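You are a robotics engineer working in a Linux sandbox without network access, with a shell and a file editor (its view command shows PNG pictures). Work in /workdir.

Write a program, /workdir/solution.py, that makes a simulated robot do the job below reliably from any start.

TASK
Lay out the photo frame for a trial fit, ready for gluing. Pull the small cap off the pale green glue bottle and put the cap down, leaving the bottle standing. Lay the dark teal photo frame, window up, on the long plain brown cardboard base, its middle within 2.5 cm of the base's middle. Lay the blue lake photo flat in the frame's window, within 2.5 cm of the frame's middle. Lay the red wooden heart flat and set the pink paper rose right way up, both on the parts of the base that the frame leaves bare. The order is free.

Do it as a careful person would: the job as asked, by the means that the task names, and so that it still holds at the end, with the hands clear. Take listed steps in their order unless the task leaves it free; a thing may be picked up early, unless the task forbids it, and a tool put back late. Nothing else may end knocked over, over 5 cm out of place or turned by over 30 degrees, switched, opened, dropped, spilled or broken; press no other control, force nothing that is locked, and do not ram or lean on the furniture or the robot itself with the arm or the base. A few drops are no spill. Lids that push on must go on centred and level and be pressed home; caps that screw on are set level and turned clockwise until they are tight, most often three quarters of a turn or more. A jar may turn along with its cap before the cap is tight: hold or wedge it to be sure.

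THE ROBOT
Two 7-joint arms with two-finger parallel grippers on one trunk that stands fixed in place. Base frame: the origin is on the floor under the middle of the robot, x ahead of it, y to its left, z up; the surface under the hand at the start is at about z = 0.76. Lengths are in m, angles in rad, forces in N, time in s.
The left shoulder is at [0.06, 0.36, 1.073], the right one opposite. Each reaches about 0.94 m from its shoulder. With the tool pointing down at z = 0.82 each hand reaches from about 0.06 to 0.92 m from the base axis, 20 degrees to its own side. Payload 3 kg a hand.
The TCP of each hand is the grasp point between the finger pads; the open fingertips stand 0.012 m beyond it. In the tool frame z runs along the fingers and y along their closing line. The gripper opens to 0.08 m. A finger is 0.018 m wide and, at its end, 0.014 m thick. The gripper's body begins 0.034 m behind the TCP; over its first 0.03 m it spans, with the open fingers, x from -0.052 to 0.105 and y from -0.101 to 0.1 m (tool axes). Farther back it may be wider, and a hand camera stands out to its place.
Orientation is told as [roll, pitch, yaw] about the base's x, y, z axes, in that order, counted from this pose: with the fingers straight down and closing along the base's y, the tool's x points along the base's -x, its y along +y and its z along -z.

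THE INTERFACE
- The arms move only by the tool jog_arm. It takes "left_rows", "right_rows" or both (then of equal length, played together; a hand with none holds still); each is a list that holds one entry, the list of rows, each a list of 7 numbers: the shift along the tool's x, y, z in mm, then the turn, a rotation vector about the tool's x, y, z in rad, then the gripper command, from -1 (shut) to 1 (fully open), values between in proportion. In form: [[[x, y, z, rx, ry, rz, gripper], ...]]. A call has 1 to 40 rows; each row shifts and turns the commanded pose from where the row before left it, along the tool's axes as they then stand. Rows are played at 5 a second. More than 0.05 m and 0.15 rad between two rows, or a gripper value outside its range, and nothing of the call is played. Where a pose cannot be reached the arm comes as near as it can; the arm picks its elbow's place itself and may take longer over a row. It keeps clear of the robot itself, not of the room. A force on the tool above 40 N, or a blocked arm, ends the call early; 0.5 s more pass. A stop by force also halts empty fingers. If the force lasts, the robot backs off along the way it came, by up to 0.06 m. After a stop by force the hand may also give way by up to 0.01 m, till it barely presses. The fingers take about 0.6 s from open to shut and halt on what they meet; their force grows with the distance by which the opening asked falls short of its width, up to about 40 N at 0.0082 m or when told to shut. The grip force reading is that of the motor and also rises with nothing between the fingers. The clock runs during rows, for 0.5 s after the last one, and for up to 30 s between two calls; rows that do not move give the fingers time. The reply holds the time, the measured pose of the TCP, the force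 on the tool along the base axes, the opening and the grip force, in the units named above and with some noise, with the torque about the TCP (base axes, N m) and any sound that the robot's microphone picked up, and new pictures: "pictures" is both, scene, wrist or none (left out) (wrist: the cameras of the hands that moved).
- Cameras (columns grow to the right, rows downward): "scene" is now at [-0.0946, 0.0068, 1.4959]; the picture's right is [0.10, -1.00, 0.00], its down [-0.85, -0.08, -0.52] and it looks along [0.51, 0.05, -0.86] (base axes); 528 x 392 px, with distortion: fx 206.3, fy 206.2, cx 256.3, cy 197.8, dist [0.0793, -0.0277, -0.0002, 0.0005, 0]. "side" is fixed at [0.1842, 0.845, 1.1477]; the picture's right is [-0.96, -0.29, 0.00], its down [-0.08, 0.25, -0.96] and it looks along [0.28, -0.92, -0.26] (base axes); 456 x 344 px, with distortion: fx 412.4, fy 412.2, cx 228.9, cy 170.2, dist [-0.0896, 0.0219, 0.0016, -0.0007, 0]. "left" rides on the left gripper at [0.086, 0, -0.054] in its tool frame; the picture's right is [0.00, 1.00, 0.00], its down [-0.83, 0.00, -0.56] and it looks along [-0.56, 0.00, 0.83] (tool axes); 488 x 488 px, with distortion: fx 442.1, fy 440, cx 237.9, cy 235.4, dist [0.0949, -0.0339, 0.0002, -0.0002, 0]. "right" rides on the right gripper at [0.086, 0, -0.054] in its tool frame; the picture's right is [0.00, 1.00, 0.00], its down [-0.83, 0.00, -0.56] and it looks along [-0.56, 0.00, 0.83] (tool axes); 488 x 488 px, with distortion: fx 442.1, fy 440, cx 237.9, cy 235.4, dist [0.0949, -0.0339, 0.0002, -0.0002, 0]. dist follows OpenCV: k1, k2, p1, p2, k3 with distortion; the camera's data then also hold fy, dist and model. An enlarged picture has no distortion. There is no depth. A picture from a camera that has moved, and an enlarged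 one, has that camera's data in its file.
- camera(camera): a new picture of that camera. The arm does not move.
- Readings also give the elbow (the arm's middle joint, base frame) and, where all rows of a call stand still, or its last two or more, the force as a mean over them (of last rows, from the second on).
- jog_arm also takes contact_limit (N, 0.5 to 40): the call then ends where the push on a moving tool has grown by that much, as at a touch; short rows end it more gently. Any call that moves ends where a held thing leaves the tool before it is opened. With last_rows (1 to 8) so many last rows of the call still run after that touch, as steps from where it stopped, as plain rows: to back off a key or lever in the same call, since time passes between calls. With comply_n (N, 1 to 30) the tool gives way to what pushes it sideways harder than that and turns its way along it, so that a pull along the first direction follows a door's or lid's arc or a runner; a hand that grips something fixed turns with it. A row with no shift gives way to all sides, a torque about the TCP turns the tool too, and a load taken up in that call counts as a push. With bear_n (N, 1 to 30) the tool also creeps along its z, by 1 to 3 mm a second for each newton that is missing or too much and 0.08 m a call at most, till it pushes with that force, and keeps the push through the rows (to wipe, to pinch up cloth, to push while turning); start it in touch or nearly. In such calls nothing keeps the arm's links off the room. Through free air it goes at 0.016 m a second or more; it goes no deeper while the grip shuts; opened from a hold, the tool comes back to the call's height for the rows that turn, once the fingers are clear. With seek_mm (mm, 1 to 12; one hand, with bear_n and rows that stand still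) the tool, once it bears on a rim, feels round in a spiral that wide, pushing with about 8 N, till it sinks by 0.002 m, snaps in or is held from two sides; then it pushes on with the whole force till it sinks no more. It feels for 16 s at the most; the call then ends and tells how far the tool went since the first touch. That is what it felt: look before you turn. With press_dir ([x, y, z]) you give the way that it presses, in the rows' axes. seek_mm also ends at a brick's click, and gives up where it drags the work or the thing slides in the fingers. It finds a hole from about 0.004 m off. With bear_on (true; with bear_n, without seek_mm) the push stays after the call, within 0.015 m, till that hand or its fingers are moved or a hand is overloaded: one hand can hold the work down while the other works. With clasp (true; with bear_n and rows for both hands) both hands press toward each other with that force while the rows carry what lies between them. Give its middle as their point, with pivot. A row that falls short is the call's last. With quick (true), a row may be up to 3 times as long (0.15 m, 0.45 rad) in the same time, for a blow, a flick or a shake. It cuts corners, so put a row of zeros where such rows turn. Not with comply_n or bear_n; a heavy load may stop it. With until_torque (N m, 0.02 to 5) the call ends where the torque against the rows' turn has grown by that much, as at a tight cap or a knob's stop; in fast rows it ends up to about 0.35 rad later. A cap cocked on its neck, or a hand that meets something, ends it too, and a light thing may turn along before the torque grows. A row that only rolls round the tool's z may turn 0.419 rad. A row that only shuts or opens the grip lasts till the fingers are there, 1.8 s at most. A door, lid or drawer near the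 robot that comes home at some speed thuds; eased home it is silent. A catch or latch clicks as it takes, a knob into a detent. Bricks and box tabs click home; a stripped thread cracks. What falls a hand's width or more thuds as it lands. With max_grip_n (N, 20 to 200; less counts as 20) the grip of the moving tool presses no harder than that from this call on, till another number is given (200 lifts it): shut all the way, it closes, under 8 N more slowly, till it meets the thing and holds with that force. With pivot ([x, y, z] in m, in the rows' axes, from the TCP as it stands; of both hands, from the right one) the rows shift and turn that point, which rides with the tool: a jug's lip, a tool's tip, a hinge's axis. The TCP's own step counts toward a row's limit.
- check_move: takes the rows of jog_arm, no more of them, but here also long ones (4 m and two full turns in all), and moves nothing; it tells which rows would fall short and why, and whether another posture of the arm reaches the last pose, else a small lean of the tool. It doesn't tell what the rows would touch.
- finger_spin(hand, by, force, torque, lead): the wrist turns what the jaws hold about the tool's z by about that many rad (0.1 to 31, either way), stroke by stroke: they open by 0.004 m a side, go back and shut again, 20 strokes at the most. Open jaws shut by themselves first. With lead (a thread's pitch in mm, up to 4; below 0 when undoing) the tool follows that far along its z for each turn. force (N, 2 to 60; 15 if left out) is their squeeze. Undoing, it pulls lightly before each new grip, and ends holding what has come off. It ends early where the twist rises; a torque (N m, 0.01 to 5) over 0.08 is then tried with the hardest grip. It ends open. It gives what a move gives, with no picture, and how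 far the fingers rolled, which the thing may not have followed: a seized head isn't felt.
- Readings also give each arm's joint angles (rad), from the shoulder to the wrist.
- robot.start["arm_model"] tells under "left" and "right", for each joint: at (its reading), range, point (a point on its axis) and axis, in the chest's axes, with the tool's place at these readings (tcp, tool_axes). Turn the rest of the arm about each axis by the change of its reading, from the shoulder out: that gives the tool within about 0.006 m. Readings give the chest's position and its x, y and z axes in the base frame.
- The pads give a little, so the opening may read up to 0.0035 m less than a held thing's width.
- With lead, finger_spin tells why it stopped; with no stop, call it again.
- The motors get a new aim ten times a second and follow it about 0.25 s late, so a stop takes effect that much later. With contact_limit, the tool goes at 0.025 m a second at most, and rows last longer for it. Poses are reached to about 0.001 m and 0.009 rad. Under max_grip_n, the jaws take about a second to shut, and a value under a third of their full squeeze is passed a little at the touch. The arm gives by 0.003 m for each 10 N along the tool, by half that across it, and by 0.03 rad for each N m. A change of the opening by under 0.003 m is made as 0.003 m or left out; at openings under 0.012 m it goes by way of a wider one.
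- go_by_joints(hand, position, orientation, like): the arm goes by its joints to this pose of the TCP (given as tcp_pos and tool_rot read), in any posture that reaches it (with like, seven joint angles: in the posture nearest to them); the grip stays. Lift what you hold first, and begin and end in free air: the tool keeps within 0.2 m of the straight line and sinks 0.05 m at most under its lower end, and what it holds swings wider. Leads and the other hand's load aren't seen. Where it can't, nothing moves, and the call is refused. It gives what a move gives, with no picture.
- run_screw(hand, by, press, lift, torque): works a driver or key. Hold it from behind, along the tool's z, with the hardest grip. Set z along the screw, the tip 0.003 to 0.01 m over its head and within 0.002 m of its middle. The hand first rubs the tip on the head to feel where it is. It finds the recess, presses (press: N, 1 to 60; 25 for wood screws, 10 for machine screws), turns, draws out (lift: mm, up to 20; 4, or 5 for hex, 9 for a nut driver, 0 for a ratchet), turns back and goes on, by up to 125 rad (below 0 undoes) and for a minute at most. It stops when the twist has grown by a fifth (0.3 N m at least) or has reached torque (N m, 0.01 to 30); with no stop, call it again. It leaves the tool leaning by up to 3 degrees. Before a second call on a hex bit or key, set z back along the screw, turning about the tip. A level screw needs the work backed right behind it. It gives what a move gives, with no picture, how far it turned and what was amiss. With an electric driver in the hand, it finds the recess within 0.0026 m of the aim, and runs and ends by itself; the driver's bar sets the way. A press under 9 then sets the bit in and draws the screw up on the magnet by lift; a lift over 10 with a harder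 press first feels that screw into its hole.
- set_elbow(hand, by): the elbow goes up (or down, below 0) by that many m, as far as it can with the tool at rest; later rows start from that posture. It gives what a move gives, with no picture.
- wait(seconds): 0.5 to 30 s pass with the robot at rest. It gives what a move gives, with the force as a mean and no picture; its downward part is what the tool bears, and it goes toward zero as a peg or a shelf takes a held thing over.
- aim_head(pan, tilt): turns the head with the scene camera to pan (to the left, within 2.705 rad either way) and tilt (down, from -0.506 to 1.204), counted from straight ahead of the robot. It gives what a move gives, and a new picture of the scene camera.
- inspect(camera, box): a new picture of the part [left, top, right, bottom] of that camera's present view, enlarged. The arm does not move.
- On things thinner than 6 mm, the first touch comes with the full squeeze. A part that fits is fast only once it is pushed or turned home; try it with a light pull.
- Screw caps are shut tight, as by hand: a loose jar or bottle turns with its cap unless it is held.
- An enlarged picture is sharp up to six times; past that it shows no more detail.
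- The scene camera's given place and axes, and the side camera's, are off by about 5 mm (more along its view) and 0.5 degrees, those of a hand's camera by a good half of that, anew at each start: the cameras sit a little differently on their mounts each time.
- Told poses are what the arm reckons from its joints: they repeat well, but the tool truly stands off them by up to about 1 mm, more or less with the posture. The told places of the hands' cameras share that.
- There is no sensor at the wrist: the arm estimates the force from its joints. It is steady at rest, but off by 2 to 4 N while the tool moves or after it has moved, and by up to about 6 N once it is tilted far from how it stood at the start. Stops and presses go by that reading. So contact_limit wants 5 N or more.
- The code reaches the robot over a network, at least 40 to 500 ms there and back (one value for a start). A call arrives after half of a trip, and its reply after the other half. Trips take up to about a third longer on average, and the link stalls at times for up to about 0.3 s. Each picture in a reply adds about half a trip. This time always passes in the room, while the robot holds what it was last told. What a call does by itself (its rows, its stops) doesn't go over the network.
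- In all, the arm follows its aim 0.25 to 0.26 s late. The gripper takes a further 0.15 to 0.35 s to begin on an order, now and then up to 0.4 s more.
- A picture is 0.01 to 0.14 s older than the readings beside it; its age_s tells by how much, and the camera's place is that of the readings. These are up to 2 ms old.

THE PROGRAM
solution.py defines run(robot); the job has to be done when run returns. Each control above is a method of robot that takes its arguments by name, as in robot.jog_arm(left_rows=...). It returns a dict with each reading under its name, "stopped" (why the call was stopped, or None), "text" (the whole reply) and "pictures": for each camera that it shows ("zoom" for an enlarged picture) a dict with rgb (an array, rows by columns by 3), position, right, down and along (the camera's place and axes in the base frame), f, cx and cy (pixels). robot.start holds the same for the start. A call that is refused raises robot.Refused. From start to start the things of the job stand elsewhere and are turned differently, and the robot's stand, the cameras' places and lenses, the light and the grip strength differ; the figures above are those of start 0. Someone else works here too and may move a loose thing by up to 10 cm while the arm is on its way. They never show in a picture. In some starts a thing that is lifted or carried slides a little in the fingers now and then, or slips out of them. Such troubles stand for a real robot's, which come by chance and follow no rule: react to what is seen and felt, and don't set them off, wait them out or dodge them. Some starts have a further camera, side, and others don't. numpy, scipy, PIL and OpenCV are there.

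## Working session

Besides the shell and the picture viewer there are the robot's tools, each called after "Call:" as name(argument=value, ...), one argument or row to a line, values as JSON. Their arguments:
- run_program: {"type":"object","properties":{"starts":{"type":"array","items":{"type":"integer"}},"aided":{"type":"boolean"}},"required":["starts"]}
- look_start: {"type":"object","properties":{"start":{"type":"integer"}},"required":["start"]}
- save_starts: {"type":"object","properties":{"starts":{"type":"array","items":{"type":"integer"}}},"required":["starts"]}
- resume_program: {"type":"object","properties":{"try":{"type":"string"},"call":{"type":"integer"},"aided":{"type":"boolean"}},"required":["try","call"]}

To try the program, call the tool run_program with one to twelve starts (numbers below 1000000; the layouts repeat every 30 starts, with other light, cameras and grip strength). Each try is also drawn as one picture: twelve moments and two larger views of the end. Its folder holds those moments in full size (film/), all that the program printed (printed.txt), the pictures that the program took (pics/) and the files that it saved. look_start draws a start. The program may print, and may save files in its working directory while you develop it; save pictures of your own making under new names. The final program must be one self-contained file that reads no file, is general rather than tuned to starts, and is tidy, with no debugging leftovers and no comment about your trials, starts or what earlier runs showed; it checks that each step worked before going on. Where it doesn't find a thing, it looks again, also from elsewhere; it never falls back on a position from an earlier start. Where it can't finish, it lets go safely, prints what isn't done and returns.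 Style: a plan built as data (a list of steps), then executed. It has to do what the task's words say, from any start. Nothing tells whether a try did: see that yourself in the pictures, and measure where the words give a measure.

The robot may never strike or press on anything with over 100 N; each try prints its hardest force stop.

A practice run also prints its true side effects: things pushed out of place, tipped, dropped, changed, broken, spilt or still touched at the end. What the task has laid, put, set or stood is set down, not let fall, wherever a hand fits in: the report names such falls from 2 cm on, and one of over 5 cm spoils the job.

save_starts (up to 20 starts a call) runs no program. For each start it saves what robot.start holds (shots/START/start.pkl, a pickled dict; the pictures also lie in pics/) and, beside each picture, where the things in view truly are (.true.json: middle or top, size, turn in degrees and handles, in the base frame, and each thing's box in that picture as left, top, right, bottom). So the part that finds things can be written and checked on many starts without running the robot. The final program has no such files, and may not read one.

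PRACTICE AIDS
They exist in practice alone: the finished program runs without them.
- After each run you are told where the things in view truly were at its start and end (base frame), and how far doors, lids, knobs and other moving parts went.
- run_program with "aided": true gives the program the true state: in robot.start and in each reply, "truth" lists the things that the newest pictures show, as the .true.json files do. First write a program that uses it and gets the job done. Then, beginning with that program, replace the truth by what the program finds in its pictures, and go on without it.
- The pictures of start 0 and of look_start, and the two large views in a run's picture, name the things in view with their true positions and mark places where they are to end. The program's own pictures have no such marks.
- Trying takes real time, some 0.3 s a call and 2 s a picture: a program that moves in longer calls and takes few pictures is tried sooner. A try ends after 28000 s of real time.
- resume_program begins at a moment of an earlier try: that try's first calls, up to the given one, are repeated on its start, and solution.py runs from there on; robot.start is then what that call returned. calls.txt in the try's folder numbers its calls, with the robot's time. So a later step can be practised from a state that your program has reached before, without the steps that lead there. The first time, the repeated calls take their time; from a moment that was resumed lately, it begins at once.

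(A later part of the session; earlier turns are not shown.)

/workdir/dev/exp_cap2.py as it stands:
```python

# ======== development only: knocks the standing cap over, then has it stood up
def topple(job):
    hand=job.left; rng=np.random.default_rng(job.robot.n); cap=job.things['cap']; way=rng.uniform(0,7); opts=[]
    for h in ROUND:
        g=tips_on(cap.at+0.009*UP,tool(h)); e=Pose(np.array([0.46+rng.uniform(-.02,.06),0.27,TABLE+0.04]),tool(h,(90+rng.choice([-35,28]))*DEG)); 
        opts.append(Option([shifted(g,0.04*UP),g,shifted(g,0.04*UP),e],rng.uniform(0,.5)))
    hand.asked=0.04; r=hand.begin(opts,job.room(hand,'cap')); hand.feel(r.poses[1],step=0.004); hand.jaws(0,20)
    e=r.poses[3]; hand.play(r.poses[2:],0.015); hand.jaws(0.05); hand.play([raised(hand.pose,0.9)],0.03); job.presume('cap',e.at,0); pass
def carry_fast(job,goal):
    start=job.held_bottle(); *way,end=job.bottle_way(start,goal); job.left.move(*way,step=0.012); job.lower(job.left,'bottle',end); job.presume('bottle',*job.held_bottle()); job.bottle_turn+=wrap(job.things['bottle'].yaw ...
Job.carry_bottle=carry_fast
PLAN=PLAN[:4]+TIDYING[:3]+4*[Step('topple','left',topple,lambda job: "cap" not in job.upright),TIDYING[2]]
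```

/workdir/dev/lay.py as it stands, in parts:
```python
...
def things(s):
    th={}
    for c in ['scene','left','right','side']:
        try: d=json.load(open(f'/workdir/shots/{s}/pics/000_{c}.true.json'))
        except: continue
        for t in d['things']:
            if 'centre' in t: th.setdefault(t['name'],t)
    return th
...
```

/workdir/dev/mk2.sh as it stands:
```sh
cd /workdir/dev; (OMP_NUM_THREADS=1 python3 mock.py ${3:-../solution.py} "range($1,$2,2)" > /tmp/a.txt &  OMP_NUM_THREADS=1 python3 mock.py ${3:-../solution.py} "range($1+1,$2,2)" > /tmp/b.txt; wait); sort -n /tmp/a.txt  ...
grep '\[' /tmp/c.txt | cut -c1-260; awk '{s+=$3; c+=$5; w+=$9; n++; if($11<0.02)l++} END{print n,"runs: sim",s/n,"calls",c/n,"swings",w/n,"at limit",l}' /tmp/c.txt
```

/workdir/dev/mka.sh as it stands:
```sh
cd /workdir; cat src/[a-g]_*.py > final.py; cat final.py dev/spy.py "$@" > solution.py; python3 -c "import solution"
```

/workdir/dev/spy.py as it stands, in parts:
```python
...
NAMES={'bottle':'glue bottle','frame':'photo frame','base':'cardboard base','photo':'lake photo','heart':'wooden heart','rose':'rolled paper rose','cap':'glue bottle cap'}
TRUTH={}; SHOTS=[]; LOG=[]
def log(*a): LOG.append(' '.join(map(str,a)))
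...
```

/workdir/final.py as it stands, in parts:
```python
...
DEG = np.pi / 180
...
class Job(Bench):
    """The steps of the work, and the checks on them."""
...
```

```bash
cd /workdir && cat >> dev/exp_cap2.py <<'EOF'
_stands=Job.stands
def stands(self,name):
    r=_stands(self,name); log('STANDS',self.robot.n,name,r,'tilt',TRUTH[NAMES[name]]['tilt'],np.round(self.things[name].at,3),round(self.things[name].yaw/DEG)); return r
Job.stands=stands
EOF
sh dev/mka.sh dev/exp_cap2.py
```

```text
(no output)
```

Call:
run_program(
  starts=[1,14,27],
  aided=true,
)

```text
start 1: the program ran to its end; ended at 361 s after 147 calls; force stops 0; side effects: none; picture: runs/032_start1/film.png
truly, at the start (base frame, m): glue bottle middle [0.726, 0.083, 0.824], turned 149.0 degrees; photo frame middle [0.363, -0.037, 0.765], turned -90.0 degrees; cardboard base top [0.503, -0.298, 0.77], turned 174.0 degrees; lake photo middle [0.6, -0.06, 0.761], its own corners [[0.548, -0.034, 0.76], [0.556, -0.098, 0.76], [0.652, -0.086, 0.76], [0.644, -0.023, 0.76]], 100% lying open; wooden heart middle [0.678, -0.354, 0.762], turned -167.0 degrees; cardboard base middle [0.504, -0.296, 0.765], turned 177.0 degrees; rolled paper rose middle [0.412, -0.364, 0.766], turned 61.0 degrees; glue bottle cap middle [0.726, 0.083, 0.88], turned 149.0 degrees; cardboard dress cut-out middle [0.655, 0.235, 0.762], turned -85.0 degrees; cardboard strut middle [0.7, 0.31, 0.762], turned -102.0 degrees; masking tape roll middle [0.78, -0.25, 0.769], turned -90.0 degrees; green paper sheet middle [0.65, -0.568, 0.762], its own corners [[0.541, -0.423, 0.761], [0.549, -0.718, 0.77], [0.759, -0.711, 0.774], [0.751, -0.417, 0.761]], 100% lying open; glue brush middle [0.816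, 0.343, 0.765], turned -86.0 degrees; glue pot lid middle [0.915, 0.2, 0.807], turned -90.0 degrees; marked backing board middle [0.71, 0.435, 0.762], turned -4.0 degrees; poppies photo middle [0.575, 0.46, 0.762], its own corners [[0.532, 0.499, 0.76], [0.522, 0.436, 0.76], [0.618, 0.421, 0.76], [0.628, 0.484, 0.76]], 100% lying open
truly, at the end (base frame, m): glue bottle middle [0.725, 0.084, 0.824], turned 150.0 degrees; photo frame middle [0.363, -0.037, 0.765], turned -90.0 degrees; cardboard base top [0.503, -0.298, 0.77], turned 174.0 degrees; lake photo middle [0.6, -0.06, 0.761], its own corners [[0.548, -0.034, 0.76], [0.556, -0.098, 0.76], [0.652, -0.086, 0.76], [0.644, -0.023, 0.76]], 100% lying open; wooden heart middle [0.678, -0.354, 0.762], turned -167.0 degrees; cardboard base middle [0.504, -0.296, 0.765], turned 177.0 degrees; rolled paper rose middle [0.412, -0.364, 0.766], turned 61.0 degrees; glue bottle cap middle [0.498, 0.27, 0.771], turned 112.0 degrees; poppies photo middle [0.575, 0.46, 0.762], its own corners [[0.532, 0.499, 0.76], [0.522, 0.436, 0.76], [0.618, 0.421, 0.76], [0.628, 0.484, 0.76]], 100% lying open; cardboard dress cut-out middle [0.655, 0.235, 0.762], turned -85.0 degrees; cardboard strut middle [0.7, 0.31, 0.762], turned -102.0 degrees; marked backing board middle [0.71, 0.435, 0.762], turned -4.0 degrees; teal cover paper middle [0.64, 0.59, 0.76], its own corners [[0.516, 0.651, 0.762], [0.51, 0.542, 0.762], [0.764, 0.528, 0.762], [0.77, 0.638, 0.762]], 100% lying open; glue brush middle [0.816, 0.343, 0.765], turned -86.0 degrees; paint brush middle [0.854, 0.373, 0.765], turned -93.0 degrees; eraser middle [0.815, 0.53, 0.766], turned -65.0 degrees
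truly, parts that move: printer power key slides from 0 (shut) to 2 (open) mm: -0 at the start, -0 to -0 on the way, -0 at the end; printer print key slides from 0 (shut) to 2 (open) mm: -0 at the start, -0 to -0 on the way, -0 at the end
Trying to see that the cap stands: the left hand did not get there: stopped in row 15 (left hand): the held thing left the tool; the commanded pose is now the measured one.
Trying to see that the cap stands: the left hand did not get there: stopped in row 17 (left hand): the held thing left the tool; the commanded pose is now the measured one.
Not done: lay the frame on the base; lay the photo in the window; lay the heart on the base; set the rose right way up on the base; take the left hand clear.

start 14: the program ran to its end; ended at 274 s after 124 calls; force stops 0; side effects: none; picture: runs/032_start14/film.png
truly, at the start (base frame, m): glue bottle middle [0.644, 0.012, 0.824], turned -133.0 degrees; photo frame middle [0.482, -0.029, 0.765], turned -90.0 degrees; cardboard base top [0.594, -0.177, 0.77], turned 80.0 degrees; lake photo middle [0.7, -0.06, 0.761], its own corners [[0.648, -0.034, 0.76], [0.656, -0.098, 0.76], [0.752, -0.086, 0.76], [0.744, -0.023, 0.76]], 100% lying open; wooden heart middle [0.69, -0.288, 0.762], turned -85.0 degrees; cardboard base middle [0.596, -0.178, 0.765], turned 84.0 degrees; rolled paper rose middle [0.443, -0.321, 0.766], turned 75.0 degrees; glue bottle cap middle [0.644, 0.012, 0.88], turned -133.0 degrees; cardboard dress cut-out middle [0.755, 0.235, 0.762], turned -85.0 degrees; cardboard strut middle [0.8, 0.31, 0.762], turned -102.0 degrees; poppies photo middle [0.675, 0.46, 0.762], its own corners [[0.632, 0.499, 0.76], [0.622, 0.436, 0.76], [0.718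, 0.421, 0.76], [0.728, 0.484, 0.76]], 100% lying open
truly, at the end (base frame, m): glue bottle middle [0.646, 0.012, 0.824], turned -133.0 degrees; photo frame middle [0.482, -0.029, 0.765], turned -90.0 degrees; cardboard base top [0.594, -0.177, 0.77], turned 80.0 degrees; lake photo middle [0.7, -0.06, 0.761], its own corners [[0.648, -0.034, 0.76], [0.656, -0.098, 0.76], [0.752, -0.086, 0.76], [0.744, -0.023, 0.76]], 100% lying open; wooden heart middle [0.69, -0.288, 0.762], turned -85.0 degrees; cardboard base middle [0.596, -0.178, 0.765], turned 84.0 degrees; rolled paper rose middle [0.443, -0.321, 0.766], turned 75.0 degrees; glue bottle cap middle [0.51, 0.278, 0.771], turned 23.0 degrees; cardboard dress cut-out middle [0.755, 0.235, 0.762], turned -85.0 degrees; poppies photo middle [0.675, 0.46, 0.762], its own corners [[0.632, 0.499, 0.76], [0.622, 0.436, 0.76], [0.718, 0.421, 0.76], [0.728, 0.484, 0.76]], 100% lying open; cardboard strut middle [0.8, 0.31, 0.762], turned -102.0 degrees; marked backing board middle [0.81, 0.435, 0.762], turned -4.0 degrees; teal cover paper middle [0.74, 0.59, 0.76], its own corners [[0.616, 0.651, 0.762], [0.61, 0.542, 0.762], [0.864, 0.528, 0.762], [0.87, 0.638, 0.762]], 100% lying open; glue brush middle [0.916, 0.343, 0.765], turned -86.0 degrees; paint brush middle [0.954, 0.373, 0.765], turned -93.0 degrees
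truly, parts that move: printer power key slides from 0 (shut) to 2 (open) mm: -0 at the start, -0 to -0 on the way, -0 at the end
Not done: lay the frame on the base; lay the photo in the window; lay the heart on the base; set the rose right way up on the base; take the left hand clear.

start 27: the program ran to its end; ended at 291 s after 146 calls; force stops 0; side effects: none; picture: runs/032_start27/film.png
truly, at the start (base frame, m): glue bottle middle [0.701, 0.278, 0.824], turned -114.0 degrees; photo frame middle [0.564, 0.04, 0.765], turned -90.0 degrees; cardboard base top [0.7, -0.213, 0.77], turned -169.0 degrees; lake photo middle [0.8, -0.01, 0.761], its own corners [[0.748, 0.016, 0.76], [0.756, -0.048, 0.76], [0.852, -0.036, 0.76], [0.844, 0.028, 0.76]], 100% lying open; wooden heart middle [0.839, -0.314, 0.762], turned 144.0 degrees; cardboard base middle [0.7, -0.211, 0.765], turned -166.0 degrees; rolled paper rose middle [0.552, -0.31, 0.766], turned 13.0 degrees; glue bottle cap middle [0.701, 0.278, 0.88], turned -114.0 degrees; cardboard dress cut-out middle [0.855, 0.285, 0.762], turned -85.0 degrees; cardboard strut middle [0.9, 0.36, 0.762], turned -102.0 degrees; poppies photo middle [0.775, 0.51, 0.762], its own corners [[0.732, 0.549, 0.76], [0.722, 0.486, 0.76], [0.818, 0.471, 0.76], [0.828, 0.534, 0.76]], 100% lying open; masking tape roll middle [0.98, -0.2, 0.769], turned -90.0 degrees
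truly, at the end (base frame, m): glue bottle middle [0.699, 0.28, 0.824], turned -115.0 degrees; photo frame middle [0.564, 0.04, 0.765], turned -90.0 degrees; cardboard base top [0.7, -0.213, 0.77], turned -169.0 degrees; lake photo middle [0.8, -0.01, 0.761], its own corners [[0.748, 0.016, 0.76], [0.756, -0.048, 0.76], [0.852, -0.036, 0.76], [0.844, 0.028, 0.76]], 100% lying open; wooden heart middle [0.839, -0.314, 0.762], turned 144.0 degrees; cardboard base middle [0.7, -0.211, 0.765], turned -166.0 degrees; rolled paper rose middle [0.552, -0.31, 0.766], turned 13.0 degrees; glue bottle cap middle [0.474, 0.266, 0.771], turned 54.0 degrees; cardboard dress cut-out middle [0.855, 0.285, 0.762], turned -85.0 degrees; poppies photo middle [0.775, 0.51, 0.762], its own corners [[0.732, 0.549, 0.76], [0.722, 0.486, 0.76], [0.818, 0.471, 0.76], [0.828, 0.534, 0.76]], 100% lying open; cardboard strut middle [0.9, 0.36, 0.762], turned -102.0 degrees
Not done: lay the frame on the base; lay the photo in the window; lay the heart on the base; set the rose right way up on the base; take the left hand clear.
```

```bash
cd /workdir && for r in 1 14 27; do echo == $r; grep -E "STANDS|PRINT Try|STEP topple" runs/032_start$r/log.txt | cut -c1-70 | sed -E 's/STANDS [0-9]+ cap //; s/\[[^]]*\]//; s/PRINT Trying to (...).*/SETBACK \1/; s/STEP topple [0-9]+/\nOVER/' | tr '\n' '|' | sed 's/|OVER/\nOVER/g'; echo; done; sh dev/mka.sh; sh dev/mk2.sh 0 120
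```

```text
== 1
True tilt 0  204|
OVER|False tilt 95  48|SETBACK see|False tilt 95  99|True tilt 0  201|
OVER|False tilt 95  90|True tilt 0  36|
OVER|False tilt 95  51|SETBACK see|False tilt 95  105|True tilt 0  207|
OVER|True tilt 0  54|
== 14
True tilt 0  27|
OVER|True tilt 0  240|
OVER|False tilt 95  81|True tilt 0  12|
OVER|False tilt 95  222|True tilt 0  207|
OVER|False tilt 95  51|True tilt 0  354|
== 27
True tilt 0  270|
OVER|False tilt 95  357|True tilt 0  147|
OVER|False tilt 95  342|True tilt 0  213|
OVER|False tilt 95  330|True tilt 0  210|
OVER|False tilt 95  324|True tilt 0  27|
120 runs: sim 296.567 calls 202.55 swings 4.35 at limit 7
```

```bash
cd /workdir && sh dev/mka.sh && wc -l final.py solution.py && awk 'length>120' final.py; tail -5 solution.py; python3 -m pyflakes final.py 2>&1 | head; ls runs | tail -4
```

```text
  1644 final.py
  1716 solution.py
  3360 total
def run(robot):
    try: _run(Spy(robot))
    except Exception: print(traceback.format_exc())
    finally:
        open('log.txt','w').write('\n'.join(LOG)+'\n'); pickle.dump(SHOTS,open('shots.pkl','wb'))
python3.13: No module named pyflakes
031_start65
032_start1
032_start14
032_start27
```

Call:
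run_program(
  starts=[70,71,72,73,74,75,76,77,78,79,80,81],
)

```text
start 70: the program ran to its end; ended at 418 s after 255 calls; force stops 0; side effects: none; picture: runs/033_start70/film.png
truly, at the start (base frame, m): glue bottle middle [0.75, 0.106, 0.824], turned 122.0 degrees; photo frame middle [0.431, -0.006, 0.765], turned -90.0 degrees; cardboard base top [0.63, -0.26, 0.77], turned -4.0 degrees; lake photo middle [0.75, -0.11, 0.761], its own corners [[0.698, -0.084, 0.76], [0.706, -0.148, 0.76], [0.802, -0.136, 0.76], [0.794, -0.072, 0.76]], 100% lying open; wooden heart middle [0.744, -0.282, 0.762], turned 86.0 degrees; cardboard base middle [0.629, -0.262, 0.765], turned 0.0 degrees; rolled paper rose middle [0.581, -0.418, 0.766], turned 37.0 degrees; glue bottle cap middle [0.75, 0.106, 0.88], turned 122.0 degrees; poppies photo middle [0.725, 0.41, 0.762], its own corners [[0.682, 0.449, 0.76], [0.672, 0.386, 0.76], [0.768, 0.371, 0.76], [0.778, 0.434, 0.76]], 100% lying open; cardboard dress cut-out middle [0.805, 0.185, 0.762], turned -85.0 degrees; cardboard strut middle [0.85, 0.26, 0.762], turned -102.0 degrees; marked backing board middle [0.86, 0.385, 0.762], turned -4.0 degrees
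truly, at the end (base frame, m): glue bottle middle [0.747, 0.107, 0.824], turned 120.0 degrees; photo frame middle [0.629, -0.258, 0.775], turned -95.0 degrees; cardboard base top [0.63, -0.26, 0.77], turned -4.0 degrees; lake photo middle [0.631, -0.258, 0.776], its own corners [[0.586, -0.222, 0.774], [0.58, -0.286, 0.774], [0.676, -0.295, 0.774], [0.682, -0.231, 0.774]], 100% lying open; wooden heart middle [0.636, -0.172, 0.772], turned 159.0 degrees; cardboard base middle [0.629, -0.262, 0.765], turned 0.0 degrees; rolled paper rose middle [0.623, -0.345, 0.776], turned 36.0 degrees; glue bottle cap middle [0.448, 0.268, 0.771], turned 65.0 degrees
Trying to lay the frame on the base: the right hand did not get there: stopped in row 14 (right hand): the held thing left the tool; the commanded pose is now the measured one.
Trying to lay the heart on the base: the heart is not in the fingers (opening 0.0000 m).
Trying to stand the bottle back in its place: the bottle has shifted in the fingers.
All done.

start 71: the program ran to its end; ended at 390 s after 231 calls; force stops 0; side effects: glue bottle was pushed out of place; picture: runs/033_start71/film.png
truly, at the start (base frame, m): glue bottle middle [0.828, -0.009, 0.824], turned 152.0 degrees; photo frame middle [0.412, 0.051, 0.765], turned -90.0 degrees; cardboard base top [0.58, -0.21, 0.77], turned -4.0 degrees; lake photo middle [0.7, -0.06, 0.761], its own corners [[0.648, -0.034, 0.76], [0.656, -0.098, 0.76], [0.752, -0.086, 0.76], [0.744, -0.023, 0.76]], 100% lying open; wooden heart middle [0.799, -0.239, 0.762], turned 125.0 degrees; cardboard base middle [0.579, -0.212, 0.765], turned 0.0 degrees; rolled paper rose middle [0.483, -0.359, 0.766], turned -59.0 degrees; glue bottle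 cap middle [0.828, -0.009, 0.88], turned 152.0 degrees; cardboard dress cut-out middle [0.755, 0.235, 0.762], turned -85.0 degrees; cardboard strut middle [0.8, 0.31, 0.762], turned -102.0 degrees; masking tape roll middle [0.88, -0.25, 0.769], turned -90.0 degrees
truly, at the end (base frame, m): glue bottle middle [0.55, 0.255, 0.824], turned 105.0 degrees; photo frame middle [0.581, -0.209, 0.775], turned -95.0 degrees; cardboard base top [0.58, -0.21, 0.77], turned -4.0 degrees; lake photo middle [0.584, -0.21, 0.776], its own corners [[0.539, -0.174, 0.774], [0.533, -0.238, 0.774], [0.63, -0.246, 0.774], [0.635, -0.183, 0.774]], 100% lying open; wooden heart middle [0.587, -0.126, 0.772], turned 141.0 degrees; cardboard base middle [0.579, -0.212, 0.765], turned 0.0 degrees; rolled paper rose middle [0.574, -0.296, 0.776], turned -58.0 degrees; glue bottle cap middle [0.45, 0.272, 0.771], turned 116.0 degrees
truly, parts that move: printer power key slides from 0 (shut) to 2 (open) mm: -0 at the start, -0 to -0 on the way, -0 at the end; printer print key slides from 0 (shut) to 2 (open) mm: -0 at the start, -0 to -0 on the way, -0 at the end
Trying to hold the bottle: the bottle has shifted in the fingers.
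Trying to lay the heart on the base: the heart is not in the fingers (opening 0.0000 m).
Trying to stand the bottle back in its place: the bottle has shifted in the fingers.
Trying to stand the bottle back in its place: no clear way for the left arm.
Trying to stand the bottle back in its place: no clear way for the left arm.
Trying to stand the bottle back in its place: no clear way for the left arm.
Trying to stand the bottle back in its place: no clear way for the left arm.
Trying to stand the bottle back in its place: no clear way for the left arm.
Trying to stand the bottle back in its place: no clear way for the left arm.
Trying to stand the bottle back in its place: no clear way for the left arm.
Trying to stand the bottle back in its place: no clear way for the left arm.
Trying to stand the bottle back in its place: no clear way for the left arm.
Trying to stand the bottle back in its place: no clear way for the left arm.
Trying to stand the bottle back in its place: no clear way for the left arm.
Not done: stand the bottle back in its place.

start 72: the program ran to its end; ended at 1807 s after 1033 calls; force stops 0; side effects: none; picture: runs/033_start72/film.png
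truly, at the start (base frame, m): glue bottle middle [0.841, 0.007, 0.824], turned -130.0 degrees; photo frame middle [0.593, -0.071, 0.765], turned -90.0 degrees; cardboard base top [0.63, -0.26, 0.77], turned -4.0 degrees; lake photo middle [0.75, -0.11, 0.761], its own corners [[0.698, -0.084, 0.76], [0.706, -0.148, 0.76], [0.802, -0.136, 0.76], [0.794, -0.073, 0.76]], 100% lying open; wooden heart middle [0.769, -0.423, 0.762], turned 118.0 degrees; cardboard base middle [0.629, -0.262, 0.765], turned 0.0 degrees; rolled paper rose middle [0.414, -0.383, 0.766], turned 130.0 degrees
truly, at the end (base frame, m): glue bottle middle [0.84, 0.006, 0.824], turned -131.0 degrees; photo frame middle [0.629, -0.258, 0.775], turned -96.0 degrees; cardboard base top [0.631, -0.26, 0.77], turned -4.0 degrees; lake photo middle [0.621, -0.258, 0.78], its own corners [[0.574, -0.226, 0.781], [0.581, -0.285, 0.769], [0.665, -0.292, 0.775], [0.669, -0.229, 0.774]], 100% lying open; wooden heart middle [0.628, -0.342, 0.772], turned 126.0 degrees; cardboard base middle [0.63, -0.262, 0.765], turned 0.0 degrees; rolled paper rose middle [0.639, -0.173, 0.776], turned 24.0 degrees; glue bottle cap middle [0.45, 0.272, 0.771], turned -157.0 degrees
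truly, parts that move: printer power key slides from 0 (shut) to 2 (open) mm: -0 at the start, -0 to -0 on the way, -0 at the end; printer print key slides from 0 (shut) to 2 (open) mm: -0 at the start, -0 to -0 on the way, -0 at the end
Trying to lay the photo in the window: there was no good view of the photo.
Trying to lay the photo in the window: the photo was not found.
Trying to set the rose right way up on the base: the rose is not in the fingers (opening 0.0158 m).
Trying to lay the photo in the window: there was no good view of the photo.
Trying to lay the frame on the base: the frame is not in the fingers (opening 0.0000 m).
Trying to lay the photo in the window: there was no good view of the photo.
Trying to lay the photo in the window: there was no good view of the photo.
Trying to lay the photo in the window: there was no good view of the photo.
Trying to lay the photo in the window: there was no good view of the photo.
Trying to lay the photo in the window: there was no good view of the photo.
Trying to lay the photo in the window: there was no good view of the photo.
Not done: lay the photo in the window.

start 73: the program ran to its end; ended at 304 s after 168 calls; force stops 0; side effects: none; picture: runs/033_start73/film.png
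truly, at the start (base frame, m): glue bottle middle [0.581, 0.216, 0.824], turned 5.0 degrees; photo frame middle [0.397, 0.036, 0.765], turned -90.0 degrees; cardboard base top [0.549, -0.201, 0.77], turned 67.0 degrees; lake photo middle [0.65, -0.01, 0.761], its own corners [[0.598, 0.016, 0.76], [0.606, -0.048, 0.76], [0.702, -0.036, 0.76], [0.694, 0.027, 0.76]], 100% lying open; wooden heart middle [0.747, -0.222, 0.762], turned -51.0 degrees; cardboard base middle [0.551, -0.202, 0.765], turned 71.0 degrees; rolled paper rose middle [0.462, -0.346, 0.766], turned 151.0 degrees; glue bottle cap middle [0.581, 0.216, 0.88], turned 5.0 degrees; cardboard dress cut-out middle [0.705, 0.285, 0.762], turned -85.0 degrees; cardboard strut middle [0.75, 0.36, 0.762], turned -102.0 degrees; poppies photo middle [0.625, 0.51, 0.762], its own corners [[0.582, 0.549, 0.76], [0.572, 0.486, 0.76], [0.668, 0.471, 0.76], [0.678, 0.534, 0.76]], 100% lying open
truly, at the end (base frame, m): glue bottle middle [0.58, 0.214, 0.824], turned 4.0 degrees; photo frame middle [0.55, -0.203, 0.775], turned 155.0 degrees; cardboard base top [0.549, -0.202, 0.77], turned 67.0 degrees; lake photo middle [0.548, -0.205, 0.775], its own corners [[0.597, -0.174, 0.774], [0.539, -0.148, 0.774], [0.499, -0.237, 0.774], [0.558, -0.263, 0.774]], 100% lying open; wooden heart middle [0.626, -0.234, 0.772], turned -111.0 degrees; cardboard base middle [0.55, -0.203, 0.765], turned 71.0 degrees; rolled paper rose middle [0.472, -0.167, 0.776], turned 150.0 degrees; glue bottle cap middle [0.45, 0.268, 0.771], turned -25.0 degrees; poppies photo middle [0.625, 0.51, 0.762], its own corners [[0.582, 0.549, 0.76], [0.572, 0.486, 0.76], [0.668, 0.471, 0.76], [0.678, 0.534, 0.76]], 100% lying open
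truly, parts that move: printer power key slides from 0 (shut) to 2 (open) mm: -0 at the start, -0 to -0 on the way, -0 at the end
All done.

start 74: the program ran to its end; ended at 331 s after 214 calls; force stops 0; side effects: none; picture: runs/033_start74/film.png
truly, at the start (base frame, m): glue bottle middle [0.644, 0.012, 0.824], turned -133.0 degrees; photo frame middle [0.482, -0.029, 0.765], turned -90.0 degrees; cardboard base top [0.594, -0.177, 0.77], turned 80.0 degrees; lake photo middle [0.7, -0.06, 0.761], its own corners [[0.648, -0.034, 0.76], [0.656, -0.098, 0.76], [0.752, -0.086, 0.76], [0.744, -0.023, 0.76]], 100% lying open; wooden heart middle [0.69, -0.288, 0.762], turned -85.0 degrees; cardboard base middle [0.596, -0.178, 0.765], turned 84.0 degrees; rolled paper rose middle [0.443, -0.321, 0.766], turned 75.0 degrees; glue bottle cap middle [0.644, 0.012, 0.88], turned -133.0 degrees; cardboard dress cut-out middle [0.755, 0.235, 0.762], turned -85.0 degrees; masking tape roll middle [0.88, -0.25, 0.769], turned -90.0 degrees; cardboard strut middle [0.8, 0.31, 0.762], turned -102.0 degrees
truly, at the end (base frame, m): glue bottle middle [0.643, 0.012, 0.824], turned -133.0 degrees; photo frame middle [0.593, -0.177, 0.775], turned 169.0 degrees; cardboard base top [0.594, -0.177, 0.77], turned 80.0 degrees; lake photo middle [0.594, -0.18, 0.776], its own corners [[0.634, -0.139, 0.774], [0.571, -0.127, 0.774], [0.553, -0.222, 0.774], [0.616, -0.234, 0.774]], 100% lying open; wooden heart middle [0.675, -0.189, 0.772], turned -138.0 degrees; cardboard base middle [0.596, -0.178, 0.765], turned 84.0 degrees; rolled paper rose middle [0.509, -0.161, 0.776], turned 135.0 degrees; glue bottle cap middle [0.45, 0.269, 0.771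], turned -161.0 degrees
truly, parts that move: printer power key slides from 0 (shut) to 2 (open) mm: -0 at the start, -0 to -0 on the way, -0 at the end
All done.

start 75: the program ran to its end; ended at 375 s after 292 calls; force stops 0; side effects: none; picture: runs/033_start75/film.png
truly, at the start (base frame, m): glue bottle middle [0.886, 0.096, 0.824], turned 71.0 degrees; photo frame middle [0.526, 0.093, 0.765], turned -90.0 degrees; cardboard base top [0.68, -0.21, 0.77], turned -4.0 degrees; lake photo middle [0.8, -0.06, 0.761], its own corners [[0.748, -0.034, 0.76], [0.756, -0.098, 0.76], [0.852, -0.086, 0.76], [0.844, -0.023, 0.76]], 100% lying open; wooden heart middle [0.851, -0.245, 0.762], turned 12.0 degrees; cardboard base middle [0.679, -0.212, 0.765], turned 0.0 degrees; rolled paper rose middle [0.54, -0.276, 0.766], turned -3.0 degrees
truly, at the end (base frame, m): glue bottle middle [0.884, 0.098, 0.824], turned 67.0 degrees; photo frame middle [0.68, -0.212, 0.775], turned -96.0 degrees; cardboard base top [0.68, -0.21, 0.77], turned -4.0 degrees; lake photo middle [0.682, -0.212, 0.776], its own corners [[0.637, -0.176, 0.774], [0.631, -0.24, 0.774], [0.728, -0.248, 0.774], [0.733, -0.184, 0.774]], 100% lying open; wooden heart middle [0.685, -0.127, 0.772], turned -43.0 degrees; cardboard base middle [0.679, -0.212, 0.765], turned 0.0 degrees; rolled paper rose middle [0.673, -0.296, 0.776], turned -3.0 degrees
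truly, parts that move: printer power key slides from 0 (shut) to 2 (open) mm: -0 at the start, -0 to -0 on the way, -0 at the end
Trying to hold the bottle: the bottle has shifted in the fingers.
Trying to hold the bottle: the bottle has shifted in the fingers.
Trying to stand the bottle back in its place: the bottle has shifted in the fingers.
All done.

start 76: the program ran to its end; ended at 286 s after 190 calls; force stops 0; side effects: none; picture: runs/033_start76/film.png
truly, at the start (base frame, m): glue bottle middle [0.752, 0.312, 0.824], turned 27.0 degrees; photo frame middle [0.445, -0.035, 0.765], turned -90.0 degrees; cardboard base top [0.63, -0.21, 0.77], turned -4.0 degrees; lake photo middle [0.75, -0.06, 0.761], its own corners [[0.698, -0.034, 0.76], [0.706, -0.098, 0.76], [0.802, -0.086, 0.76], [0.794, -0.023, 0.76]], 100% lying open; wooden heart middle [0.79, -0.375, 0.762], turned -24.0 degrees; cardboard base middle [0.629, -0.212, 0.765], turned 0.0 degrees; rolled paper rose middle [0.517, -0.373, 0.766], turned 136.0 degrees
truly, at the end (base frame, m): glue bottle middle [0.754, 0.313, 0.824], turned 27.0 degrees; photo frame middle [0.631, -0.209, 0.775], turned -95.0 degrees; cardboard base top [0.63, -0.21, 0.77], turned -4.0 degrees; lake photo middle [0.634, -0.209, 0.775], its own corners [[0.587, -0.174, 0.774], [0.583, -0.238, 0.774], [0.68, -0.244, 0.774], [0.684, -0.18, 0.774]], 100% lying open; wooden heart middle [0.637, -0.127, 0.772], turned 27.0 degrees; cardboard base middle [0.629, -0.212, 0.765], turned 0.0 degrees; rolled paper rose middle [0.625, -0.297, 0.776], turned 137.0 degrees; glue bottle cap middle [0.451, 0.27, 0.771], turned -28.0 degrees
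All done.

start 77: the program ran to its end; ended at 485 s after 345 calls; force stops 0; side effects: none; picture: runs/033_start77/film.png
truly, at the start (base frame, m): glue bottle middle [0.915, 0.103, 0.824], turned 27.0 degrees; photo frame middle [0.598, 0.041, 0.765], turned -90.0 degrees; cardboard base top [0.681, -0.199, 0.77], turned 101.0 degrees; lake photo middle [0.75, -0.06, 0.761], its own corners [[0.698, -0.034, 0.76], [0.706, -0.098, 0.76], [0.802, -0.086, 0.76], [0.794, -0.023, 0.76]], 100% lying open; wooden heart middle [0.804, -0.368, 0.762], turned 80.0 degrees; cardboard base middle [0.683, -0.199, 0.765], turned 105.0 degrees; rolled paper rose middle [0.477, -0.321, 0.766], turned -156.0 degrees; glue bottle cap middle [0.915, 0.103, 0.88], turned 27.0 degrees; cardboard dress cut-out middle [0.805, 0.235, 0.762], turned -85.0 degrees; cardboard strut middle [0.85, 0.31, 0.762], turned -102.0 degrees
truly, at the end (base frame, m): glue bottle middle [0.912, 0.104, 0.824], turned 28.0 degrees; photo frame middle [0.678, -0.193, 0.775], turned -170.0 degrees; cardboard base top [0.681, -0.199, 0.77], turned 101.0 degrees; lake photo middle [0.68, -0.196, 0.775], its own corners [[0.702, -0.142, 0.774], [0.64, -0.154, 0.774], [0.657, -0.249, 0.774], [0.72, -0.238, 0.774]], 100% lying open; wooden heart middle [0.762, -0.185, 0.772], turned 134.0 degrees; cardboard base middle [0.683, -0.199, 0.765], turned 105.0 degrees; rolled paper rose middle [0.595, -0.215, 0.776], turned -156.0 degrees; glue bottle cap middle [0.453, 0.269, 0.771], turned -38.0 degrees
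truly, parts that move: printer power key slides from 0 (shut) to 2 (open) mm: -0 at the start, -0 to -0 on the way, -0 at the end; printer print key slides from 0 (shut) to 2 (open) mm: -0 at the start, -0 to -0 on the way, -0 at the end
Trying to hold the bottle: the bottle has shifted in the fingers.
Trying to hold the bottle: the bottle has shifted in the fingers.
Trying to hold the bottle: the bottle has shifted in the fingers.
Trying to pull the cap off and put it down: the right hand did not get there: stopped in row 7 (right hand): the held thing left the tool; the commanded pose is now the measured one.
Trying to lay the frame on the base: the right hand did not get there: stopped in row 16 (right hand): the held thing left the tool; the commanded pose is now the measured one.
Trying to stand the bottle back in its place: the bottle has shifted in the fingers.
All done.

start 78: the program ran to its end; ended at 305 s after 233 calls; force stops 0; side effects: none; picture: runs/033_start78/film.png
truly, at the start (base frame, m): glue bottle middle [0.751, -0.002, 0.824], turned 105.0 degrees; photo frame middle [0.526, -0.134, 0.765], turned -90.0 degrees; cardboard base top [0.68, -0.26, 0.77], turned -4.0 degrees; lake photo middle [0.8, -0.11, 0.761], its own corners [[0.748, -0.084, 0.76], [0.756, -0.148, 0.76], [0.852, -0.136, 0.76], [0.844, -0.072, 0.76]], 100% lying open; wooden heart middle [0.868, -0.371, 0.762], turned -108.0 degrees; cardboard base middle [0.679, -0.262, 0.765], turned 0.0 degrees; rolled paper rose middle [0.533, -0.46, 0.766], turned -85.0 degrees
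truly, at the end (base frame, m): glue bottle middle [0.755, 0.001, 0.824], turned 106.0 degrees; photo frame middle [0.681, -0.258, 0.775], turned -96.0 degrees; cardboard base top [0.68, -0.26, 0.77], turned -4.0 degrees; lake photo middle [0.685, -0.258, 0.776], its own corners [[0.639, -0.222, 0.774], [0.633, -0.286, 0.774], [0.73, -0.295, 0.774], [0.736, -0.231, 0.774]], 100% lying open; wooden heart middle [0.686, -0.175, 0.772], turned -48.0 degrees; cardboard base middle [0.679, -0.262, 0.765], turned 0.0 degrees; rolled paper rose middle [0.676, -0.344, 0.776], turned -87.0 degrees
truly, parts that move: printer print key slides from 0 (shut) to 2 (open) mm: -0 at the start, -0 to -0 on the way, -0 at the end
All done.

start 79: the program ran to its end; ended at 390 s after 277 calls; force stops 0; side effects: none; picture: runs/033_start79/film.png
truly, at the start (base frame, m): glue bottle middle [0.735, 0.021, 0.824], turned 153.0 degrees; photo frame middle [0.457, -0.134, 0.765], turned -90.0 degrees; cardboard base top [0.63, -0.21, 0.77], turned -4.0 degrees; lake photo middle [0.75, -0.06, 0.761], its own corners [[0.698, -0.034, 0.76], [0.706, -0.098, 0.76], [0.802, -0.086, 0.76], [0.794, -0.022, 0.76]], 100% lying open; wooden heart middle [0.738, -0.297, 0.762], turned 50.0 degrees; cardboard base middle [0.629, -0.212, 0.765], turned 0.0 degrees; rolled paper rose middle [0.476, -0.236, 0.766], turned -131.0 degrees; glue bottle cap middle [0.735, 0.021, 0.88], turned 153.0 degrees; cardboard dress cut-out middle [0.805, 0.235, 0.762], turned -85.0 degrees; cardboard strut middle [0.85, 0.31, 0.762], turned -102.0 degrees; poppies photo middle [0.725, 0.46, 0.762], its own corners [[0.682, 0.499, 0.76], [0.672, 0.436, 0.76], [0.768, 0.421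, 0.76], [0.778, 0.484, 0.76]], 100% lying open; marked backing board middle [0.86, 0.435, 0.762], turned -4.0 degrees
truly, at the end (base frame, m): glue bottle middle [0.736, 0.023, 0.824], turned 149.0 degrees; photo frame middle [0.632, -0.21, 0.775], turned -95.0 degrees; cardboard base top [0.63, -0.21, 0.77], turned -4.0 degrees; lake photo middle [0.636, -0.21, 0.776], its own corners [[0.59, -0.173, 0.774], [0.584, -0.237, 0.774], [0.681, -0.246, 0.774], [0.687, -0.182, 0.774]], 100% lying open; wooden heart middle [0.623, -0.299, 0.772], turned -8.0 degrees; cardboard base middle [0.629, -0.212, 0.765], turned 0.0 degrees; rolled paper rose middle [0.636, -0.123, 0.776], turned -129.0 degrees; glue bottle cap middle [0.452, 0.268, 0.771], turned 87.0 degrees
Trying to hold the bottle: the bottle has shifted in the fingers.
Trying to hold the bottle: the bottle has shifted in the fingers.
Trying to stand the bottle back in its place: the bottle has shifted in the fingers.
All done.

start 80: the program ran to its end; ended at 324 s after 241 calls; force stops 0; side effects: none; picture: runs/033_start80/film.png
truly, at the start (base frame, m): glue bottle middle [0.875, 0.112, 0.824], turned -31.0 degrees; photo frame middle [0.545, 0.135, 0.765], turned -90.0 degrees; cardboard base top [0.68, -0.16, 0.77], turned -4.0 degrees; lake photo middle [0.8, -0.01, 0.761], its own corners [[0.748, 0.016, 0.76], [0.756, -0.048, 0.76], [0.852, -0.036, 0.76], [0.844, 0.028, 0.76]], 100% lying open; wooden heart middle [0.815, -0.246, 0.762], turned 73.0 degrees; cardboard base middle [0.679, -0.162, 0.765], turned 0.0 degrees; rolled paper rose middle [0.498, -0.261, 0.766], turned -146.0 degrees; glue bottle cap middle [0.875, 0.112, 0.88], turned -31.0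 degrees; cardboard dress cut-out middle [0.855, 0.285, 0.762], turned -85.0 degrees
truly, at the end (base frame, m): glue bottle middle [0.877, 0.116, 0.824], turned -31.0 degrees; photo frame middle [0.683, -0.162, 0.775], turned -94.0 degrees; cardboard base top [0.68, -0.16, 0.77], turned -4.0 degrees; lake photo middle [0.686, -0.162, 0.776], its own corners [[0.64, -0.126, 0.774], [0.636, -0.19, 0.774], [0.733, -0.197, 0.774], [0.737, -0.133, 0.774]], 100% lying open; wooden heart middle [0.686, -0.074, 0.772], turned 140.0 degrees; cardboard base middle [0.679, -0.162, 0.765], turned 0.0 degrees; rolled paper rose middle [0.672, -0.245, 0.776], turned -146.0 degrees
truly, parts that move: printer power key slides from 0 (shut) to 2 (open) mm: -0 at the start, -0 to -0 on the way, -0 at the end; printer print key slides from 0 (shut) to 2 (open) mm: -0 at the start, -0 to -0 on the way, -0 at the end
All done.

start 81: the program ran to its end; ended at 338 s after 235 calls; force stops 0; side effects: none; picture: runs/033_start81/film.png
truly, at the start (base frame, m): glue bottle middle [0.78, 0.31, 0.824], turned -132.0 degrees; photo frame middle [0.621, 0.07, 0.765], turned -90.0 degrees; cardboard base top [0.698, -0.178, 0.77], turned 74.0 degrees; lake photo middle [0.8, -0.06, 0.761], its own corners [[0.748, -0.034, 0.76], [0.756, -0.098, 0.76], [0.852, -0.086, 0.76], [0.844, -0.023, 0.76]], 100% lying open; wooden heart middle [0.806, -0.292, 0.762], turned 67.0 degrees; cardboard base middle [0.7, -0.179, 0.765], turned 78.0 degrees; rolled paper rose middle [0.496, -0.281, 0.766], turned 40.0 degrees; glue bottle cap middle [0.78, 0.31, 0.88], turned -132.0 degrees; cardboard dress cut-out middle [0.855, 0.235, 0.762], turned -85.0 degrees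; poppies photo middle [0.775, 0.46, 0.762], its own corners [[0.732, 0.499, 0.76], [0.722, 0.436, 0.76], [0.818, 0.421, 0.76], [0.828, 0.484, 0.76]], 100% lying open; cardboard strut middle [0.9, 0.31, 0.762], turned -102.0 degrees; marked backing board middle [0.91, 0.435, 0.762], turned -4.0 degrees
truly, at the end (base frame, m): glue bottle middle [0.773, 0.314, 0.824], turned -132.0 degrees; photo frame middle [0.696, -0.178, 0.775], turned -17.0 degrees; cardboard base top [0.698, -0.178, 0.77], turned 74.0 degrees; lake photo middle [0.696, -0.18, 0.775], its own corners [[0.741, -0.143, 0.774], [0.679, -0.125, 0.774], [0.651, -0.218, 0.774], [0.713, -0.236, 0.774]], 100% lying open; wooden heart middle [0.779, -0.201, 0.772], turned 118.0 degrees; cardboard base middle [0.7, -0.179, 0.765], turned 78.0 degrees; rolled paper rose middle [0.615, -0.153, 0.776], turned -14.0 degrees
Trying to set the rose right way up on the base: the rose is not in the fingers (opening 0.0000 m).
All done.
```

```bash
cd /workdir && sed -n '/STEP stand the bottle/,$p' runs/033_start71/log.txt | cut -c1-150 | head -50; echo; grep -E "survey|trued|edge" runs/033_start71/log.txt
```

```text
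STEP stand the bottle back in its place 202
  204 t=351.9 jog l n=2 p=[0.5015, 0.3001, 0.842] F=[-1.4, -0.2, -1.7] op=0.0377 
  206 t=353.6 jog l n=2 p=[0.5132, 0.2895, 0.8411] F=[-2.3, -0.8, -2.5] op=0.0377 
  208 t=355.2 jog l n=2 p=[0.5245, 0.2797, 0.8422] F=[-2.2, 1.2, -1.8] op=0.0377 
  210 t=356.8 jog l n=2 p=[0.5348, 0.269, 0.8417] F=[-3.2, 0.1, -1.7] op=0.0377 
  212 t=358.5 jog l n=2 p=[0.5449, 0.2592, 0.8421] F=[-3.4, 0.1, -2.8] op=0.0377 
  214 t=360.1 jog l n=2 p=[0.5565, 0.2485, 0.8421] F=[-1.7, 0.2, -2.0] op=0.0377 
PRINT Trying to stand the bottle back in its place: the bottle has shifted in the fingers.
  216 t=362.2 jog l n=4 p=[0.5567, 0.2487, 0.8421] F=[-1.6, 0.0, -1.2] op=0.0377 
  217 t=363.7 jog l n=40 p=[0.5567, 0.2487, 0.842] F=[-2.0, 0.0, -0.3] op=0.0377 stopped in row 4 (left hand): the force on the tool changed by as muc
  218 t=364.9 jog l n=2 p=[0.5567, 0.2484, 0.8452] F=[-0.3, 0.1, -2.8] op=0.0377 
  219 t=366.8 jog l n=40 p=[0.5569, 0.2487, 0.8422] F=[-2.1, -0.8, -1.6] op=0.0377 stopped in row 5 (left hand): the force on the tool changed by as m
  220 t=367.8 jog l n=1 p=[0.5568, 0.2486, 0.8428] F=[-2.0, -0.5, -2.9] op=0.0377 
  221 t=369.9 jog l n=2 p=[0.5569, 0.2486, 0.8429] F=[-1.9, -0.5, -1.8] op=0.0799 
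  222 t=373.3 jog l n=13 p=[0.5465, 0.3074, 0.9697] F=[-2.0, -1.6, -2.0] op=0.0799 
PRINT Trying to stand the bottle back in its place: no clear way for the left arm.
  223 t=375.5 jog l n=6 p=[0.5372, 0.3663, 0.9764] F=[-0.4, -0.7, -3.0] op=0.0799 
PRINT Trying to stand the bottle back in its place: no clear way for the left arm.
PRINT Trying to stand the bottle back in its place: no clear way for the left arm.
PRINT Trying to stand the bottle back in its place: no clear way for the left arm.
PRINT Trying to stand the bottle back in its place: no clear way for the left arm.
STEP see that the cap stands 223
  224 t=378.9 jog l n=7 p=[0.4504, 0.3084, 0.8579] F=[-0.2, 0.7, -2.0] op=0.0799 
 see 225 cap 0.71 [0.4487 0.2715 0.76  ] 48.0 tilt None
STEP take the left hand clear 225
  226 t=382.7 jog l n=12 p=[0.4203, 0.4498, 1.1502] F=[0.3, -0.9, -1.3] op=0.0799 
STEP look over the finished work 226
  227 t=384.8 jog r n=6 p=[0.479, -0.27, 1.0076] F=[-1.0, -1.6, -0.7] op=0.0799 
 see 228 frame 0.61 [ 0.5804 -0.2103  0.77  ] -5.6 
 see 228 base 0.63 [ 0.5815 -0.2127  0.76  ] 85.2 
 see 228 heart 0.93 [ 0.5867 -0.129   0.77  ] 231.0 
 see 228 rose 0.86 [ 0.5741 -0.2978  0.77  ] 0.0 
  229 t=387.0 jog r n=3 p=[0.5216, -0.2198, 0.9362] F=[1.4, -0.1, -0.9] op=0.0799 
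 see 230 frame 0.62 [ 0.5805 -0.2097  0.77  ] -5.5 
 see 230 photo 0.70 [ 0.5856 -0.2107  0.774 ] -5.1 
 window [-1.4 -0.9] [0.8 0.9 1.  1. ] 0.999 seated True
STEP take the right hand clear 230
  231 t=390.4 jog r n=9 p=[0.4206, -0.4504, 1.1496] F=[0.8, 0.2, -0.1] op=0.0799 
STEP stand the bottle back in its place 231
PRINT Trying to stand the bottle back in its place: no clear way for the left arm.
PRINT Trying to stand the bottle back in its place: no clear way for the left arm.
PRINT Trying to stand the bottle back in its place: no clear way for the left arm.
PRINT Trying to stand the bottle back in its place: no clear way for the left arm.
PRINT Trying to stand the bottle back in its place: no clear way for the left arm.
PRINT Trying to stand the bottle back in its place: no clear way for the left arm.
PRINT Not done: stand the bottle back in its place.

 survey frame 0.94 [0.4063 0.0604 0.76  ] 0.0
 survey base 0.92 [ 0.5779 -0.1989  0.76  ] 84.4
 survey photo 0.71 [ 0.7029 -0.0493  0.76  ] 5.6
 survey heart 0.96 [ 0.7997 -0.2306  0.76  ] 0.0
 survey rose 0.73 [ 0.4842 -0.3513  0.76  ] 0.0
 survey bottle 0.77 [0.8274 0.0029 0.76  ] 0.0
 trued [-7.9 -1.6  2.1] [  4.5 -10.2   0. ]
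 edge 0.3217 -> 0.3211
```

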